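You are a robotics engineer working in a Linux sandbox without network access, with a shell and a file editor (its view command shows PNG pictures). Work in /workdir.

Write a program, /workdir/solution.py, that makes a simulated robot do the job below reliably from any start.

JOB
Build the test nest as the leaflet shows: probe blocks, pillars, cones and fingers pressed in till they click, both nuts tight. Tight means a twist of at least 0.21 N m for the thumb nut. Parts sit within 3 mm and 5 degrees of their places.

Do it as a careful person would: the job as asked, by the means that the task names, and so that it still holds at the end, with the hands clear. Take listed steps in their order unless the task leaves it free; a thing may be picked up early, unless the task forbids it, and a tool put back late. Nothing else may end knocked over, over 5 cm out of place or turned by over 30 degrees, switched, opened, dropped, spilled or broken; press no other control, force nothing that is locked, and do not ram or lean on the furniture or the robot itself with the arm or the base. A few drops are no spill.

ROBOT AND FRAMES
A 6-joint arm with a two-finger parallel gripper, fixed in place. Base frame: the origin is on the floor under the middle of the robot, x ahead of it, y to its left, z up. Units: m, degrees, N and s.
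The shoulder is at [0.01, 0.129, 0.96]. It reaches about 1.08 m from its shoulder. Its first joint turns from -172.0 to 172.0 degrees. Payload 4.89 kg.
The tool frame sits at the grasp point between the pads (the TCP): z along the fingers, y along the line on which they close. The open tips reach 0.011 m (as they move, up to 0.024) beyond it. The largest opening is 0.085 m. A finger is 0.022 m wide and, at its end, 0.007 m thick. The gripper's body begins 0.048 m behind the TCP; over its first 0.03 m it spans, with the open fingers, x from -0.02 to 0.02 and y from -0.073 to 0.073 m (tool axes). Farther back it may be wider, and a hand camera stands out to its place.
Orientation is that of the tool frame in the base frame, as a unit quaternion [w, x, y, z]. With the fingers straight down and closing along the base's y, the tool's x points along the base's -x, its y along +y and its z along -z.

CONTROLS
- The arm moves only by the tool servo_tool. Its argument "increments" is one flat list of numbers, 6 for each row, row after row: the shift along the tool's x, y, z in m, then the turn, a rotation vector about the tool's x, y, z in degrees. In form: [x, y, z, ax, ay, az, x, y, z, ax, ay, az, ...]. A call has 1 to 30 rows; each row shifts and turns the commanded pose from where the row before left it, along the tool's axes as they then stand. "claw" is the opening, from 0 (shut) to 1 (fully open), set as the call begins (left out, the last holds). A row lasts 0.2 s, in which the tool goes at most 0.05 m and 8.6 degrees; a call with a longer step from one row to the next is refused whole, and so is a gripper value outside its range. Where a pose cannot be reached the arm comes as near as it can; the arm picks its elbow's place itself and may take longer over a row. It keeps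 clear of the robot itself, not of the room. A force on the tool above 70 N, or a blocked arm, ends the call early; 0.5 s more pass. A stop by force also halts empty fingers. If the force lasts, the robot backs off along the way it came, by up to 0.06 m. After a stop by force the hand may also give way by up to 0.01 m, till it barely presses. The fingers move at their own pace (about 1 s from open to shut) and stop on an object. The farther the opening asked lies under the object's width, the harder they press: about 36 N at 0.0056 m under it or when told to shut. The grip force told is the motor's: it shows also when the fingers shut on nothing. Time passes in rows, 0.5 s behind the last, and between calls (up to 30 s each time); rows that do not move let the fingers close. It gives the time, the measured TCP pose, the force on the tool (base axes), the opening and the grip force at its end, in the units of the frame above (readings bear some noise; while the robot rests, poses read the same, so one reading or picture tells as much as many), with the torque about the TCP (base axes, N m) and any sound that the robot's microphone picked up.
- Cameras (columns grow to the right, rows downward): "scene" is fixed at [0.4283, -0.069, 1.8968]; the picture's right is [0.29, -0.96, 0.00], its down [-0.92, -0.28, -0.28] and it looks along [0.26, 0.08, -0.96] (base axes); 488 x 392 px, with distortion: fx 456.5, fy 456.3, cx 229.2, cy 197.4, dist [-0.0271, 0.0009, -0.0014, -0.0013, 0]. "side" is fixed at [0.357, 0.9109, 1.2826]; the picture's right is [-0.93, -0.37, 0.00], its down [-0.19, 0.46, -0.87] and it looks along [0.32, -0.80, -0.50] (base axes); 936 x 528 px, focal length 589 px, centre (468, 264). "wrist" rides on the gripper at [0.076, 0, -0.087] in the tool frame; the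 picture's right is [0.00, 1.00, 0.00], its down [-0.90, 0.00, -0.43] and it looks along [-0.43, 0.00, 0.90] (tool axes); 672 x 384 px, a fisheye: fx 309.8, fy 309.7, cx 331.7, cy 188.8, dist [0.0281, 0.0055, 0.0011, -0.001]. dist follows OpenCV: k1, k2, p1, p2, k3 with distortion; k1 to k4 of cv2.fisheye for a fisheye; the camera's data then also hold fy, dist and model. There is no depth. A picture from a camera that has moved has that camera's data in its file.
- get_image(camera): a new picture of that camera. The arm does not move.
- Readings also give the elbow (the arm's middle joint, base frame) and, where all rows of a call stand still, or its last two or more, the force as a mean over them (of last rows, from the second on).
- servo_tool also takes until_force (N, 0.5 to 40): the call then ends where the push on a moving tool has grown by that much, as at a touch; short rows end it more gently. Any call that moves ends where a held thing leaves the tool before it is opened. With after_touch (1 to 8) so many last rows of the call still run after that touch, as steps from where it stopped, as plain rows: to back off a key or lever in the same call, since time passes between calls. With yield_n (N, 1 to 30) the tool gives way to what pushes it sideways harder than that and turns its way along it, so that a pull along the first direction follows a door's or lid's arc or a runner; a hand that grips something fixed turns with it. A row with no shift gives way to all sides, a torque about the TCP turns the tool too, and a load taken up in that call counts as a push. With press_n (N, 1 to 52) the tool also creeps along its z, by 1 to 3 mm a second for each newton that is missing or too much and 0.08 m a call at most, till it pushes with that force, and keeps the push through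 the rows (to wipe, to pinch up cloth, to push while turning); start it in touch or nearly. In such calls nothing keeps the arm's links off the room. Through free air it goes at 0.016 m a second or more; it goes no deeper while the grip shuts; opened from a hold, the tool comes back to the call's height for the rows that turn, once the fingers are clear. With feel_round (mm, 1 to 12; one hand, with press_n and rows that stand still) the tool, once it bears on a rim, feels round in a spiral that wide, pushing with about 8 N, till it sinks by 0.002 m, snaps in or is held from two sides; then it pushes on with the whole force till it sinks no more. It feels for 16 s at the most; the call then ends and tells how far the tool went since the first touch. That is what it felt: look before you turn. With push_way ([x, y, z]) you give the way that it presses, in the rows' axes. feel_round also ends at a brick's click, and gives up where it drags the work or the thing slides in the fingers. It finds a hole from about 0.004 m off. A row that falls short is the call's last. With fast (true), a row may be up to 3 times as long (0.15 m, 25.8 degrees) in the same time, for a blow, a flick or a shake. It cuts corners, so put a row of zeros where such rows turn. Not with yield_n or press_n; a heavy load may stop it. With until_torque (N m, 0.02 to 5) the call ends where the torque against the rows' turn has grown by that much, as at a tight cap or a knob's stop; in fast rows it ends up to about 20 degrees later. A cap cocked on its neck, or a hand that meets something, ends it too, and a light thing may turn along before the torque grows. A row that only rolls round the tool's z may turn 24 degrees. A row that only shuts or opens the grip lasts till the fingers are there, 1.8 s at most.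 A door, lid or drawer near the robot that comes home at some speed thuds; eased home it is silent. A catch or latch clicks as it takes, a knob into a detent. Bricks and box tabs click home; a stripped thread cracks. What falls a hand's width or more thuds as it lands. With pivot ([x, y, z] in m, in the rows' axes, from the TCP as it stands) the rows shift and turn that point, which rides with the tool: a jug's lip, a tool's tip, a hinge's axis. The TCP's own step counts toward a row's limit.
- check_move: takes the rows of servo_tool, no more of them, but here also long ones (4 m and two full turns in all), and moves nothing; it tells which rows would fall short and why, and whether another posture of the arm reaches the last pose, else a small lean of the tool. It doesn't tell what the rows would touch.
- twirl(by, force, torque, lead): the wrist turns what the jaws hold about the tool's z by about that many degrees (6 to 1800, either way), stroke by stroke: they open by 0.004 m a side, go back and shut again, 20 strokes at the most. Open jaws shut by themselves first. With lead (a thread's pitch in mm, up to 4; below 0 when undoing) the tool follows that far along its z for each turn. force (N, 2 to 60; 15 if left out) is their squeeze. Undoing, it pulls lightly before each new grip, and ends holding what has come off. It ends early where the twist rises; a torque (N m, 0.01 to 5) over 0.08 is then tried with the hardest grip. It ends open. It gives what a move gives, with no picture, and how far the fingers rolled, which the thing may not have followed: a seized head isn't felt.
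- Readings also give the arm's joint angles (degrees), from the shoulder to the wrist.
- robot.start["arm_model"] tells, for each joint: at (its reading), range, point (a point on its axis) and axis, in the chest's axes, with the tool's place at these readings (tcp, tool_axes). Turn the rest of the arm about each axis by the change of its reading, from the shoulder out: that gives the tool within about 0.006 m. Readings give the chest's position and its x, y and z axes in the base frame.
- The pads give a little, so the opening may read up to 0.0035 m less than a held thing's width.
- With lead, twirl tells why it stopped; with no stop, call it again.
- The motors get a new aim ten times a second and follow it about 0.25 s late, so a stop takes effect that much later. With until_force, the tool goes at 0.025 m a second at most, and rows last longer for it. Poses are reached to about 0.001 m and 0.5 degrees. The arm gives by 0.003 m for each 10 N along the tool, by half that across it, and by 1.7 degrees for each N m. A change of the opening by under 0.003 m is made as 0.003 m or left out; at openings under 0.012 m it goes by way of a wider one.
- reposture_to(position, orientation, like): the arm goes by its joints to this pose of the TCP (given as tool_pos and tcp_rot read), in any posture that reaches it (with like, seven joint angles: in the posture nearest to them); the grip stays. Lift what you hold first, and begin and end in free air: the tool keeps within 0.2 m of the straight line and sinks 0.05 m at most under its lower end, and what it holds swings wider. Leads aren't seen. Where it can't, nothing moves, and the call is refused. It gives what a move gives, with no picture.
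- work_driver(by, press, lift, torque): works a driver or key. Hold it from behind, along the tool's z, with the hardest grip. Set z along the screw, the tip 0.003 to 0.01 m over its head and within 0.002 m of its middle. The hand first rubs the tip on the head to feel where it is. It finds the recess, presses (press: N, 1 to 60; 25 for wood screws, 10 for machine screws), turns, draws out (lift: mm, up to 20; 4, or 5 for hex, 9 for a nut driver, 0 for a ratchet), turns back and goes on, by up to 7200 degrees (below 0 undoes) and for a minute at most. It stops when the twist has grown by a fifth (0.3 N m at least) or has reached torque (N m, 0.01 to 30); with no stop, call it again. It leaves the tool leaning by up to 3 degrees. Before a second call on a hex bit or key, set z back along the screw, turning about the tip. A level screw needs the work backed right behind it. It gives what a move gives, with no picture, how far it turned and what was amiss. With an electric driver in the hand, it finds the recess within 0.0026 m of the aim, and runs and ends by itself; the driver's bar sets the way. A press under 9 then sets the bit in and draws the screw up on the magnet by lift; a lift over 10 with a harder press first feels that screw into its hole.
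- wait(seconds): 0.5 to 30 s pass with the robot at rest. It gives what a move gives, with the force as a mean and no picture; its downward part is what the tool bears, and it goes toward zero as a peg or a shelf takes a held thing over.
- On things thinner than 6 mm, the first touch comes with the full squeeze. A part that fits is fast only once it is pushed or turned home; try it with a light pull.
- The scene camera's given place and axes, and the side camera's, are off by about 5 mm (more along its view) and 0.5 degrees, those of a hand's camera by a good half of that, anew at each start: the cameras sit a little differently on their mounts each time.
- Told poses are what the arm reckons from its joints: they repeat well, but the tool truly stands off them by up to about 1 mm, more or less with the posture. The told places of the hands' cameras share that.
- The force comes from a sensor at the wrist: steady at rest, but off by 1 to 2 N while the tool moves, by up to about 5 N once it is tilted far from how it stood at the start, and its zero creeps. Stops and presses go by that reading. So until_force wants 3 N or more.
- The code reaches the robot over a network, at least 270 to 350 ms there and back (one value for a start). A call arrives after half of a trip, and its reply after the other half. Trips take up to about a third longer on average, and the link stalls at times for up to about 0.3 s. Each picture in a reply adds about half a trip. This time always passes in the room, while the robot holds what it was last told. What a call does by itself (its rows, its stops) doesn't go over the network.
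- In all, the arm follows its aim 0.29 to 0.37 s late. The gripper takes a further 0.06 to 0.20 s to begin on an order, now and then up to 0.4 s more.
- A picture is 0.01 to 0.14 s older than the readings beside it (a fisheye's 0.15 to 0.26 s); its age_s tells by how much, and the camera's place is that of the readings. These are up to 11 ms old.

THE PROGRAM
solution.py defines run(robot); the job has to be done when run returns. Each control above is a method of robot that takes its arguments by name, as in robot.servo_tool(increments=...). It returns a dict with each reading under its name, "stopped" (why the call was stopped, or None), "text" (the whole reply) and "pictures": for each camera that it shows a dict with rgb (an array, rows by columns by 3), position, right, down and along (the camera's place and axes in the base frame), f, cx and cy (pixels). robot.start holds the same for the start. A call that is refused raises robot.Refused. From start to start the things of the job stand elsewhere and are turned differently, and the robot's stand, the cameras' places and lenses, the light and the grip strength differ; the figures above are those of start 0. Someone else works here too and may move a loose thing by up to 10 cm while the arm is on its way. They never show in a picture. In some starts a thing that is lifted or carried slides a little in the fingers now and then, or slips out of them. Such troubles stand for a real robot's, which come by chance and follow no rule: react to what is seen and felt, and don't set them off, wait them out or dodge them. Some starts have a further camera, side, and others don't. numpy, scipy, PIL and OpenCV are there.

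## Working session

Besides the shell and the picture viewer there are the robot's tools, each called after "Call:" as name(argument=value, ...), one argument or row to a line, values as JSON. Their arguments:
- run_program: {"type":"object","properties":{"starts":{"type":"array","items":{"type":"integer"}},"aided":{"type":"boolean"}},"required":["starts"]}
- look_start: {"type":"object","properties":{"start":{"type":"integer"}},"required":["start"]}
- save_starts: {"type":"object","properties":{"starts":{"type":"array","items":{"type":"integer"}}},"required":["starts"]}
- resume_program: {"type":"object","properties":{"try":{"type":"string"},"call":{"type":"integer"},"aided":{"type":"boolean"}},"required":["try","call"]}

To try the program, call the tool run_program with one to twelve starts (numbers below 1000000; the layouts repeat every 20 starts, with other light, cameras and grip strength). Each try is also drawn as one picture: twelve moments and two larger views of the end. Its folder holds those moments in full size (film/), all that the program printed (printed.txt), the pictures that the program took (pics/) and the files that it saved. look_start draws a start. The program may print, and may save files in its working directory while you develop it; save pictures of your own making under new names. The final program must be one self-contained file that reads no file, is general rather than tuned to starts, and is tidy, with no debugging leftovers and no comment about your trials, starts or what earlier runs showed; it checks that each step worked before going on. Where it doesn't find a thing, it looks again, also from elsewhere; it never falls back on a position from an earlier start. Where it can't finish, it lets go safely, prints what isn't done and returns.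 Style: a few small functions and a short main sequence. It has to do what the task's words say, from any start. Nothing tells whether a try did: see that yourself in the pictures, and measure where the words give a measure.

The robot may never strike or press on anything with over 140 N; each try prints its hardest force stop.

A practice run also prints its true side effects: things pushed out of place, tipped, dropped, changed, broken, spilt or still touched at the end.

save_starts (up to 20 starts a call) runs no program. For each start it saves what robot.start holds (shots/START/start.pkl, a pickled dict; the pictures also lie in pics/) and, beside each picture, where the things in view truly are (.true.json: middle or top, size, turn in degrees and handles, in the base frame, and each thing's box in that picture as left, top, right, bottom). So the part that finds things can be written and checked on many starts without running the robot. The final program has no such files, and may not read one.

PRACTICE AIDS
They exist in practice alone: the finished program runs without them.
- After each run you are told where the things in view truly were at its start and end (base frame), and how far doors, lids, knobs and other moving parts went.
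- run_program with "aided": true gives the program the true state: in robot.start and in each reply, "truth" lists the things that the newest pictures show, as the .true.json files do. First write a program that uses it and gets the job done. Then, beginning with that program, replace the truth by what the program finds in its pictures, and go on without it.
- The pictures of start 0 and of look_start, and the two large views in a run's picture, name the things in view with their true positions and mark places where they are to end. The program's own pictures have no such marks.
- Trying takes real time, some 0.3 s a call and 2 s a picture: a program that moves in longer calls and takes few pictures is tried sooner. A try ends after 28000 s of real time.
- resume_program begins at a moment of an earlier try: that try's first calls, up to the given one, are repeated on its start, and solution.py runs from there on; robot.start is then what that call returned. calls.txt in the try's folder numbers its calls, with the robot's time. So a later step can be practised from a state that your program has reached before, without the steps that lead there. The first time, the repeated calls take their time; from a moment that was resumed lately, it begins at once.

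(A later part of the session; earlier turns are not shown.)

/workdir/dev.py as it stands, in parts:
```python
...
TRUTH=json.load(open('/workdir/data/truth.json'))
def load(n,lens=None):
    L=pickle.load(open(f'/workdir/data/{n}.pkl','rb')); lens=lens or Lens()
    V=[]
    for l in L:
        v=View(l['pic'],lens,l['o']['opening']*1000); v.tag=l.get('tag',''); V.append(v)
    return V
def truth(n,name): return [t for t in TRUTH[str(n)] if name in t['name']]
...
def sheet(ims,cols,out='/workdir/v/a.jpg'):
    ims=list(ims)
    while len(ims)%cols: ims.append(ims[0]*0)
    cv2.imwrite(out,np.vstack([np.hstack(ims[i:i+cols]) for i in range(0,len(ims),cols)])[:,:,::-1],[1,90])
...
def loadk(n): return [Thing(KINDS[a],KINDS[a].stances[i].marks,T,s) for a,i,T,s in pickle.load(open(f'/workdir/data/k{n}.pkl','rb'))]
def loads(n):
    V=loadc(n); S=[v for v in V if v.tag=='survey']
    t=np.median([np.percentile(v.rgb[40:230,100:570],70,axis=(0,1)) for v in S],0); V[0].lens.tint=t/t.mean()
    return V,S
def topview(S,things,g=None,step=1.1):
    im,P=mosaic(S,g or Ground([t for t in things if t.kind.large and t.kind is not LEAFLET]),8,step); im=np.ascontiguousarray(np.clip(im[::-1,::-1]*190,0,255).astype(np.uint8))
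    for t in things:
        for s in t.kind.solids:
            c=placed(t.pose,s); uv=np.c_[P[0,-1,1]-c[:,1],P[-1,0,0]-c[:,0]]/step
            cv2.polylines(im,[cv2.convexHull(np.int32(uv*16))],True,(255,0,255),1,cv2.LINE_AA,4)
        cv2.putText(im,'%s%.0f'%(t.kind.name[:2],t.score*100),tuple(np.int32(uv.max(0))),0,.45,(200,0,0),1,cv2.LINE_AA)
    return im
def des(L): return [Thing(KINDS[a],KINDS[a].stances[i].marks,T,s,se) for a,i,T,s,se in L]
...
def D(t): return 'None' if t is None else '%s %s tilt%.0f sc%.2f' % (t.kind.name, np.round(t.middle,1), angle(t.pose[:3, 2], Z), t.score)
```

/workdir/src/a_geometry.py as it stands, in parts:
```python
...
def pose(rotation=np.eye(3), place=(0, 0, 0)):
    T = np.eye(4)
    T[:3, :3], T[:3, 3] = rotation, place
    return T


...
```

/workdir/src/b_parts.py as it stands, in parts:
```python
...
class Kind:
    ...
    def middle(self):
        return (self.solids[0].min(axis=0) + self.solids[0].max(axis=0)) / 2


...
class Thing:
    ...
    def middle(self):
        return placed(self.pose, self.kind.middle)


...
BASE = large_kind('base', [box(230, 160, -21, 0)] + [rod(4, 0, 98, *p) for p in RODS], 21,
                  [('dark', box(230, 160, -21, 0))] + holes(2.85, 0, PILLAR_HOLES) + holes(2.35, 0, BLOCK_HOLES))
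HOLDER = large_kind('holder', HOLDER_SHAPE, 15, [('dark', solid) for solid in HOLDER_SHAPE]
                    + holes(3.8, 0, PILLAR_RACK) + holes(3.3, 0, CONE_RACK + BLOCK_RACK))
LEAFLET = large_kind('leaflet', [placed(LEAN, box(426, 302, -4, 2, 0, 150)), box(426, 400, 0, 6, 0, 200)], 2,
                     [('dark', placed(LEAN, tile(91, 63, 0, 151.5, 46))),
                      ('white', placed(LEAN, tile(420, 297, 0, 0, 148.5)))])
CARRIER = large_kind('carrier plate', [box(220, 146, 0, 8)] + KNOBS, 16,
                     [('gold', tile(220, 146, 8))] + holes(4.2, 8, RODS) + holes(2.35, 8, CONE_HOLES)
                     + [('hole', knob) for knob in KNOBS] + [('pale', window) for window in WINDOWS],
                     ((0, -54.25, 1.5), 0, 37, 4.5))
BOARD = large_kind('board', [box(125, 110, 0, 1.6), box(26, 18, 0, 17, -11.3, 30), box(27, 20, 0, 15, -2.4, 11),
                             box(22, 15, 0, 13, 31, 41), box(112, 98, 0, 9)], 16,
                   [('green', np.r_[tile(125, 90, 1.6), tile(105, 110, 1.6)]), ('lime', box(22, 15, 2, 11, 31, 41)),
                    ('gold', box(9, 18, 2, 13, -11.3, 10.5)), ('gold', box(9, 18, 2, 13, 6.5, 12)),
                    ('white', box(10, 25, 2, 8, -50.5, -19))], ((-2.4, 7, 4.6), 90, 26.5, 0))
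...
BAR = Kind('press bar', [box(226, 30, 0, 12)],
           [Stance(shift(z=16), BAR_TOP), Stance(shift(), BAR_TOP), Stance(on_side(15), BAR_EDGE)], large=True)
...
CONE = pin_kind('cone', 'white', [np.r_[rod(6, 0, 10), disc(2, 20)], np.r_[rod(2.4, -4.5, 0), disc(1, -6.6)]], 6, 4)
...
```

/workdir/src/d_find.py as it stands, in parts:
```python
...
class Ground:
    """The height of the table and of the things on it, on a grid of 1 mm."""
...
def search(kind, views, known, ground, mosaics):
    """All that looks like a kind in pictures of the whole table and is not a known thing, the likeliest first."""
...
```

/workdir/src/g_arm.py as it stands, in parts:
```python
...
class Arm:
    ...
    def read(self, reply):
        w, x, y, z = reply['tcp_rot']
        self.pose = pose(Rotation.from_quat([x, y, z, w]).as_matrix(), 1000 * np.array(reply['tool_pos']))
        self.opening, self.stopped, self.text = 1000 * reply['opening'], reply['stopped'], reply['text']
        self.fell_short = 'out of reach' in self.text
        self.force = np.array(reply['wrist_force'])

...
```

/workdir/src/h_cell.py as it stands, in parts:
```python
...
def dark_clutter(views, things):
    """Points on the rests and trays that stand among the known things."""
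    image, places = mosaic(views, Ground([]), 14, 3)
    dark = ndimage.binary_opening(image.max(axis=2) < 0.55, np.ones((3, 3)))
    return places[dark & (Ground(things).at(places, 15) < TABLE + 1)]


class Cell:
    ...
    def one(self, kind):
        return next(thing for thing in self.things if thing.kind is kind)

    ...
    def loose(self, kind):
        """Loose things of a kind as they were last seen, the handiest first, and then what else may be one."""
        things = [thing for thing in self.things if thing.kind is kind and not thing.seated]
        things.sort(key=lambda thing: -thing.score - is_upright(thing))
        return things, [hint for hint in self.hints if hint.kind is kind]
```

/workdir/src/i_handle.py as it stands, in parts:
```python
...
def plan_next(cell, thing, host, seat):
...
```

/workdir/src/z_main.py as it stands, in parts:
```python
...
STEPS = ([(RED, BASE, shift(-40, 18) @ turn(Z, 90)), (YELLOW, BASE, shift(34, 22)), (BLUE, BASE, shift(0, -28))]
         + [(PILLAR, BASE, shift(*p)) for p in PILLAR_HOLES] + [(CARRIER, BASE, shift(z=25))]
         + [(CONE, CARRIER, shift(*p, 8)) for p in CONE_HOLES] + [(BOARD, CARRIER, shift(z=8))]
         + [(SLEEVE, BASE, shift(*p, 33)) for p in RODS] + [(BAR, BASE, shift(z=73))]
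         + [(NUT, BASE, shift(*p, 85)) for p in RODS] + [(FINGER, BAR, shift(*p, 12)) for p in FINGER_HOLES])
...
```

View /workdir/v/a.jpg

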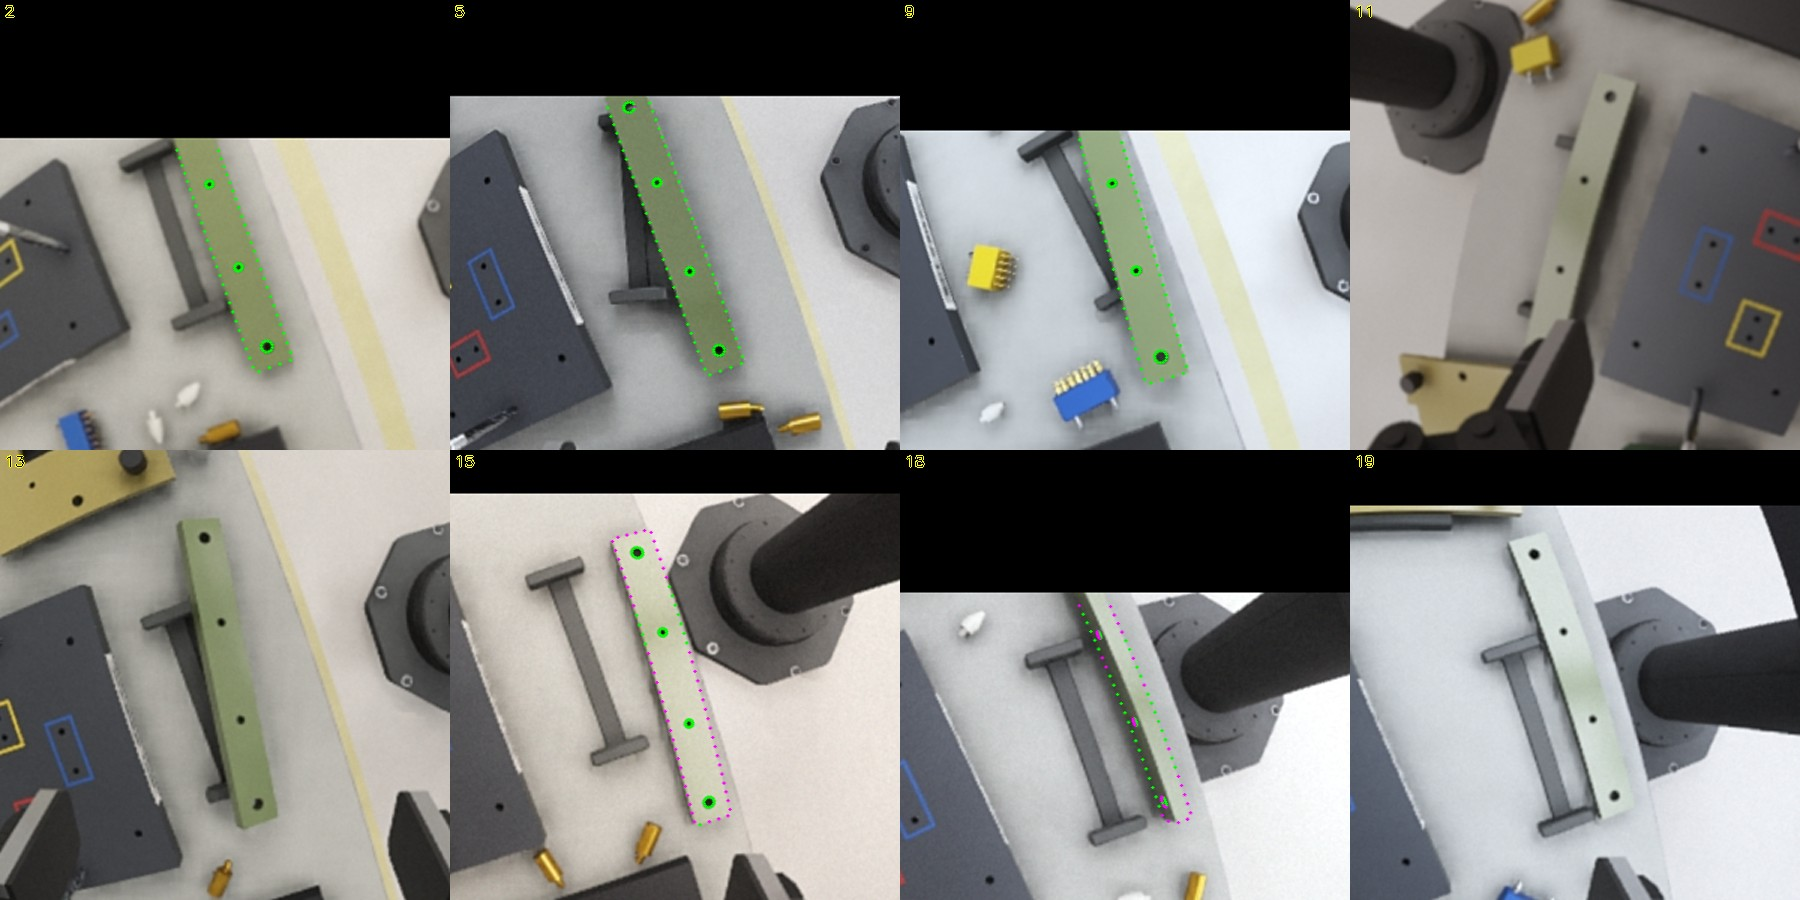

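```bash
cd /workdir; cat t22.py; cat > t24.py <<'EOF'
exec(open('dev.py').read())
for n in map(int,sys.argv[1:]):
    V,S=loads(n); V[0].lens.calibrated=True; K=[t for t in loadk(n+100) if t.kind in (HOLDER,BASE,LEAFLET,CARRIER,BOARD)]; tr=truth(n,'bar')[0]; c=1000*np.array(tr['centre'])
    t0=time.time(); F=search(BAR,S,K,Ground([]),{})
    print(n,c,tr['tilt'],[D(t)[10:] for t in F[:3]],'%.0fs'%(time.time()-t0),flush=True)
EOF
export OMP_NUM_THREADS=1 OPENBLAS_NUM_THREADS=1; python t24.py 0 1 2 3 4 5 6 7 8 9 > o1.txt & python t24.py 10 11 12 13 14 15 16 17 18 19 > o2.txt; wait; cat o1.txt o2.txt
```

```text
exec(open('dev.py').read())
for a in sys.argv[1:]:
    if '_' in a: S=runscan(a); ref=''
    else:
        V,S=loads(int(a)); V[0].lens.mount=np.eye(4); ref=[t for t in loadk(int(a)+100) if t.kind is LEAFLET][0].middle.round()
    F=search(LEAFLET,S,[],Ground([]),{}); print(a,ref,[D(t)[8:] for t in F[:2]],flush=True)
0 [636.  62. 762.] 0 ['[635.2  59.6 760.8] tilt4 sc0.81'] 2s
1 [495. 125. 762.] 0 ['[494.9 125.1 761.2] tilt1 sc0.88'] 2s
2 [560.  -7. 746.] 0 ['[560.9  -6.7 744.5] tilt2 sc0.78', '[494.  748.  756.6] tilt75 sc0.23'] 2s
3 [614. 103. 762.] 0 ['[613.8 102.3 761.4] tilt1 sc0.76', '[492.4 740.9 756.5] tilt75 sc0.24'] 2s
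4 [500. -70. 762.] 0 ['[501.  -70.1 761. ] tilt1 sc0.87'] 2s
5 [539.  39. 755.] 5 ['[539.9  38.7 754.5] tilt4 sc0.91', '[473.9 527.9 755. ] tilt90 sc0.37'] 2s
6 [484.  88. 762.] 0 ['[483.4  87.7 761.9] tilt1 sc0.86'] 2s
7 [500. -20. 762.] 0 ['[500.6 -21.4 761.1] tilt0 sc0.85'] 2s
8 [443. 170. 762.] 0 ['[443.7 168.4 760.6] tilt1 sc0.75'] 2s
9 [546.   8. 758.] 6 ['[546.4   9.3 757.1] tilt6 sc0.83', '[492.4 759.2 756.6] tilt75 sc0.24'] 2s
10 [450. 130. 762.] 0 ['[451.8 131.1 761.7] tilt0 sc0.79'] 2s
11 [674. -76. 762.] 0 ['[672.9 -76.1 760.8] tilt1 sc0.66', '[509.7 586.  757.2] tilt108 sc0.43', '[563.7 735.3 752.4] tilt98 sc0.29'] 4s
12 [546.  98. 762.] 0 ['[545.5  97.4 761.4] tilt5 sc0.78', '[471.1 577.  755. ] tilt90 sc0.35'] 2s
13 [535. -98. 761.] 28 ['[534.4 -99.2 756.1] tilt4 sc0.48', '[576.3 593.9 742. ] tilt35 sc0.38', '[478.9 491.9 761.2] tilt39 sc0.31'] 4s
14 [636.  53. 762.] 0 ['[636.4  55.  761.3] tilt4 sc0.81'] 2s
15 [443. 113. 746.] 0 ['[444.2 114.3 744.9] tilt1 sc0.78', '[647.8 737.3 751.1] tilt93 sc0.30'] 2s
16 [500. 130. 762.] 0 ['[500.1 131.4 761. ] tilt0 sc0.86'] 2s
17 [646.   6. 762.] 0 ['[646.9   5.7 761.8] tilt4 sc0.77', '[508.2 765.  757. ] tilt108 sc0.21'] 2s
18 [408.  42. 755.] 90 ['[408.8  40.3 754.9] tilt89 sc0.62', '[415.5  41.6 767.4] tilt25 sc0.44', '[640.3 731.8 754. ] tilt91 sc0.28'] 5s
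19 [ 407. -105.  746.] 0 ['[ 405.7 -104.2  743.6] tilt0 sc0.77', '[548.2 595.8 743.7] tilt35 sc0.37', '[912.2 594.1 746.8] tilt30 sc0.29'] 2s
```

```bash
cd /workdir; export OMP_NUM_THREADS=1 OPENBLAS_NUM_THREADS=1; python t16.py 0 1 2 3 4 5 6 7 8 9 > o1.txt & python t16.py 10 11 12 13 14 15 16 17 18 19 > o2.txt; wait; cat o1.txt o2.txt
```

```text
0: red:les yel:ls pil:les pil:X pil:le(0.3/1)s con:s(0.1/5)70 con:s(0.1/5)70 con:s(0.1/5)70 con:ls(0.1/5)70 25s
1: blu:les pil:les pil:ls con:s(0.1/5)70 con:s(0.1/5)70 con:ls(0.1/5)70 19s
2: yel:ls pil:les pil:ls con:les(0.1/5)70 con:s(0.1/5)70 con:s(0.1/5)70 con:ls(0.1/5)70 pre:X 28s
3: red:ls yel:ls pil:les pil:ls pil:X con:ls(0.1/5)70 con:s(0.1/5)70 con:s(0.1/5)70 26s
4: red:ls yel:ls blu:ls pil:ls pil:les pil:le(0.3/1)s con:ls(0.1/5)70 18s
5: yel:ls pil:les pil:ls pil:les con:ls(0.1/5)70 con:ls(0.1/5)70 con:s(0.1/5)70 con:ls(0.1/5)70 27s
6: red:ls pil:les pil:ls con:s(0.1/5)70 con:s(0.1/5)70 con:ls(0.1/5)70 18s
7: yel:ls blu:ls pil:ls pil:ls pil:ls pil:les con:ls(0.1/5)70 con:le(0.3/1)s(0.1/5)70 con:s(0.1/5)70 24s
8: red:ls yel:ls pil:ls con:les(0.1/5)70 con:s(0.1/5)70 con:les(0.1/5)70 con:ls(0.1/5)70 26s
9: con:s(0.1/5)70 con:les(0.1/5)70 con:s(0.1/5)70 con:X 17s
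10: yel:les pil:l(0.0/1)s pil:ls con:ls(0.1/5)70 con:ls(0.1/5)70 con:X 19s
11: blu:ls pil:l(0.1/1)s pil:les pil:ls con:les(0.1/5)70 con:s(0.1/5)70 con:ls(0.1/5)70 con:ls(0.1/5)70 23s
12: red:ls yel:ls pil:ls pil:les con:s(0.1/5)70 con:ls(0.1/5)70 con:s(0.1/5)70 18s
13: con:ls(0.1/5)70 con:ls(0.1/5)70 4s
14: con:s(0.1/5)70 con:s(0.1/5)70 con:ls(0.1/5)70 con:ls(0.1/5)70 15s
15: yel:ls blu:ls pil:ls pil:ls pil:les con:les(0.1/5)70 con:ls(0.1/5)70 con:s(0.1/5)70 27s
16: yel:les pil:les con:s(0.1/5)70 con:ls(0.1/5)70 con:ls(0.1/5)70 con:ls(0.1/5)70 21s
17: red:ls yel:ls blu:ls pil:ls pil:les con:s(0.1/5)70 con:s(0.1/5)70 con:s(0.1/5)70 con:s(0.1/5)70 28s
18: pil:ls con:ls(0.1/5)70 con:s(0.1/5)70 con:s(0.1/5)70 con:s(0.1/5)70 pre:lelelele 23s
19: pil:ls pil:les con:s(0.1/5)70 con:ls(0.1/5)70 14s
```

```bash
cd /workdir; cat > t25.py <<'EOF'
# view stuck parts
exec(open('dev.py').read()); exec(open('src/z_main.py').read())
class C(Cell):
    def __init__(s,K): s.things=K; s.hints=[]; s.clutter=(); s.held=None
ims=[]
for n in map(int,sys.argv[1:]):
    V,S=loads(n)
    K=[t for t in loadk(n+100) if t.score>.56 and not(t.kind is BAR and n in(11,13,19)) and not (t.kind is CONE and t.middle[2]>756)]; c=C(K); c.clutter=dark_clutter(S,K)
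    for kind,host,seat in STEPS:
        if not c.loose(kind)[0] or not any(t.kind is host for t in K): continue
        for t in c.loose(kind)[0]:
            m=plan_next(c,t,host,seat)
            if m: break
        if not m:
            print(n,D(t)); im=topview(S,[k for k in K if not k.seated],step=.6); 
            for p in c.clutter[::1]: cv2.circle(im,(int((759.4-p[1])/.6),int((1119.4-p[0])/.6)),1,(255,255,0),-1)
            y,x=int((1119.4-t.middle[0])/.6),int((759.4-t.middle[1])/.6); ims.append(np.pad(im,((300,300),(300,300),(0,0)))[y+100:y+500,x+100:x+500])
        t.pose=c.one(host).pose@seat; t.seated=True
sheet(ims,5)
EOF
python t25.py 0 3 9 10 2
```

```text
0 pillar [688.6 482.6 746.9] tilt90 sc0.81
3 pillar [860.8 378.5 746.7] tilt90 sc0.86
9 cone [566.9 -62.6 743.2] tilt88 sc0.63
10 cone [694.  426.6 745.6] tilt90 sc0.81
2 press bar [560.7  -6.7 744.9] tilt0 sc0.85
```

View /workdir/v/a.jpg

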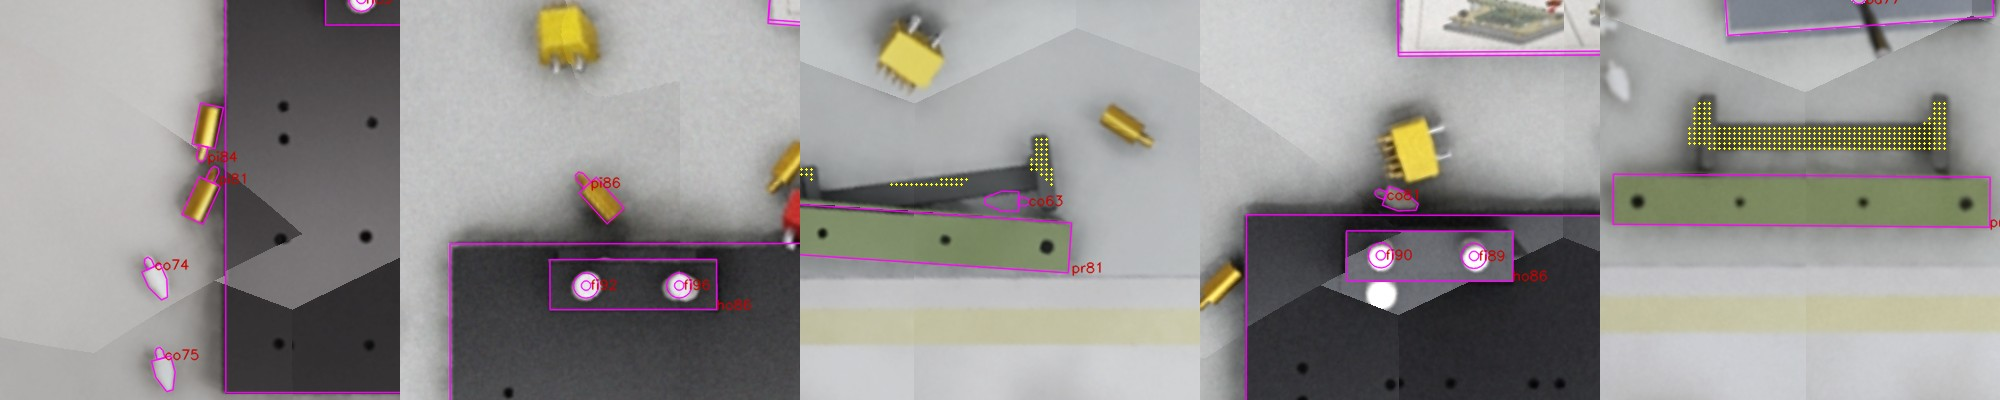

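```bash
cd /workdir; cat > t26.py <<'EOF'
exec(open('dev.py').read())
import re
key={'nest base':'base','carrier plate':'carrier plate','reference board':'board','spacer sleeve':'sleeve','press bar':'press bar','red probe block':'red block','blue probe block':'blue block','yellow probe block':'yellow block','support pillar':'pillar','guide cone':'cone','thumb nut':'thumb nut','push finger':'finger'}
for pre in sys.argv[1:]:
  for f in sorted(glob.glob(f'runs/{pre}*/state0.pkl')):
    n=int(re.search(r'start(\d+)',f).group(1)); st=pickle.load(open(f,'rb'))[0]; K=des(st['things']); H=des(st['hints']); out=[]
    for t in TRUTH[str(n%20)]:
        c=1000*np.array(t['centre']); d=min([norm((k.middle-c)[:2]) for k in K if k.kind.name==key[t['name']]]+[999])
        if d>12: out.append('%s %s off%.0f hint%.0f'%(key[t['name']],c[:2],d,min([norm((k.middle-c)[:2]) for k in H if k.kind.name==key[t['name']]]+[999])))
    print(f[5:-11],len(K),out)
EOF
python t26.py 011 012; cat > t27.py <<'EOF'
exec(open('dev.py').read())
key={'nest base':'base','carrier plate':'carrier plate','reference board':'board','spacer sleeve':'sleeve','press bar':'press bar','red probe block':'red block','blue probe block':'blue block','yellow probe block':'yellow block','support pillar':'pillar','guide cone':'cone','thumb nut':'thumb nut','push finger':'finger'}
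for n in range(20):
    K=loadk(n+100); out=[]
    for t in TRUTH[str(n)]:
        c=1000*np.array(t['centre']); d=min([norm((k.middle-c)[:2]) for k in K if k.kind.name==key[t['name']]]+[999])
        if d>12: out.append('%s %s off%.0f'%(key[t['name']],c[:2],d))
    print(n,len(K),out)
EOF
python t27.py
```

```text
011_start21 23 []
011_start22 23 ['cone [855. 255.] off232 hint3']
011_start25 23 []
011_start34 23 []
011_start36 23 []
011_start37 23 []
012_start21 23 []
012_start25 23 []
012_start34 23 []
012_start36 23 []
0 23 []
1 23 ['cone [454. 488.] off80']
2 23 []
3 23 []
4 23 ['cone [423. 203.] off288', 'cone [456. -90.] off253', 'cone [744. 162.] off38']
5 23 []
6 23 ['cone [450. 405.] off194']
7 23 ['sleeve [ 778. -372.] off56', 'cone [543. 450.] off277']
8 23 []
9 23 ['cone [860. 241.] off95']
10 23 ['cone [380. 329.] off269']
11 23 ['press bar [674. -76.] off782']
12 23 ['cone [839. 261.] off249']
13 23 ['press bar [535. -98.] off806', 'cone [486. 267.] off305', 'cone [497. 184.] off325']
14 23 []
15 23 ['cone [442. 401.] off107']
16 23 []
17 23 ['pillar [901. 229.] off159']
18 23 []
19 23 ['press bar [ 407. -105.] off812', 'cone [413. 391.] off249', 'cone [436.  62.] off84']
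```

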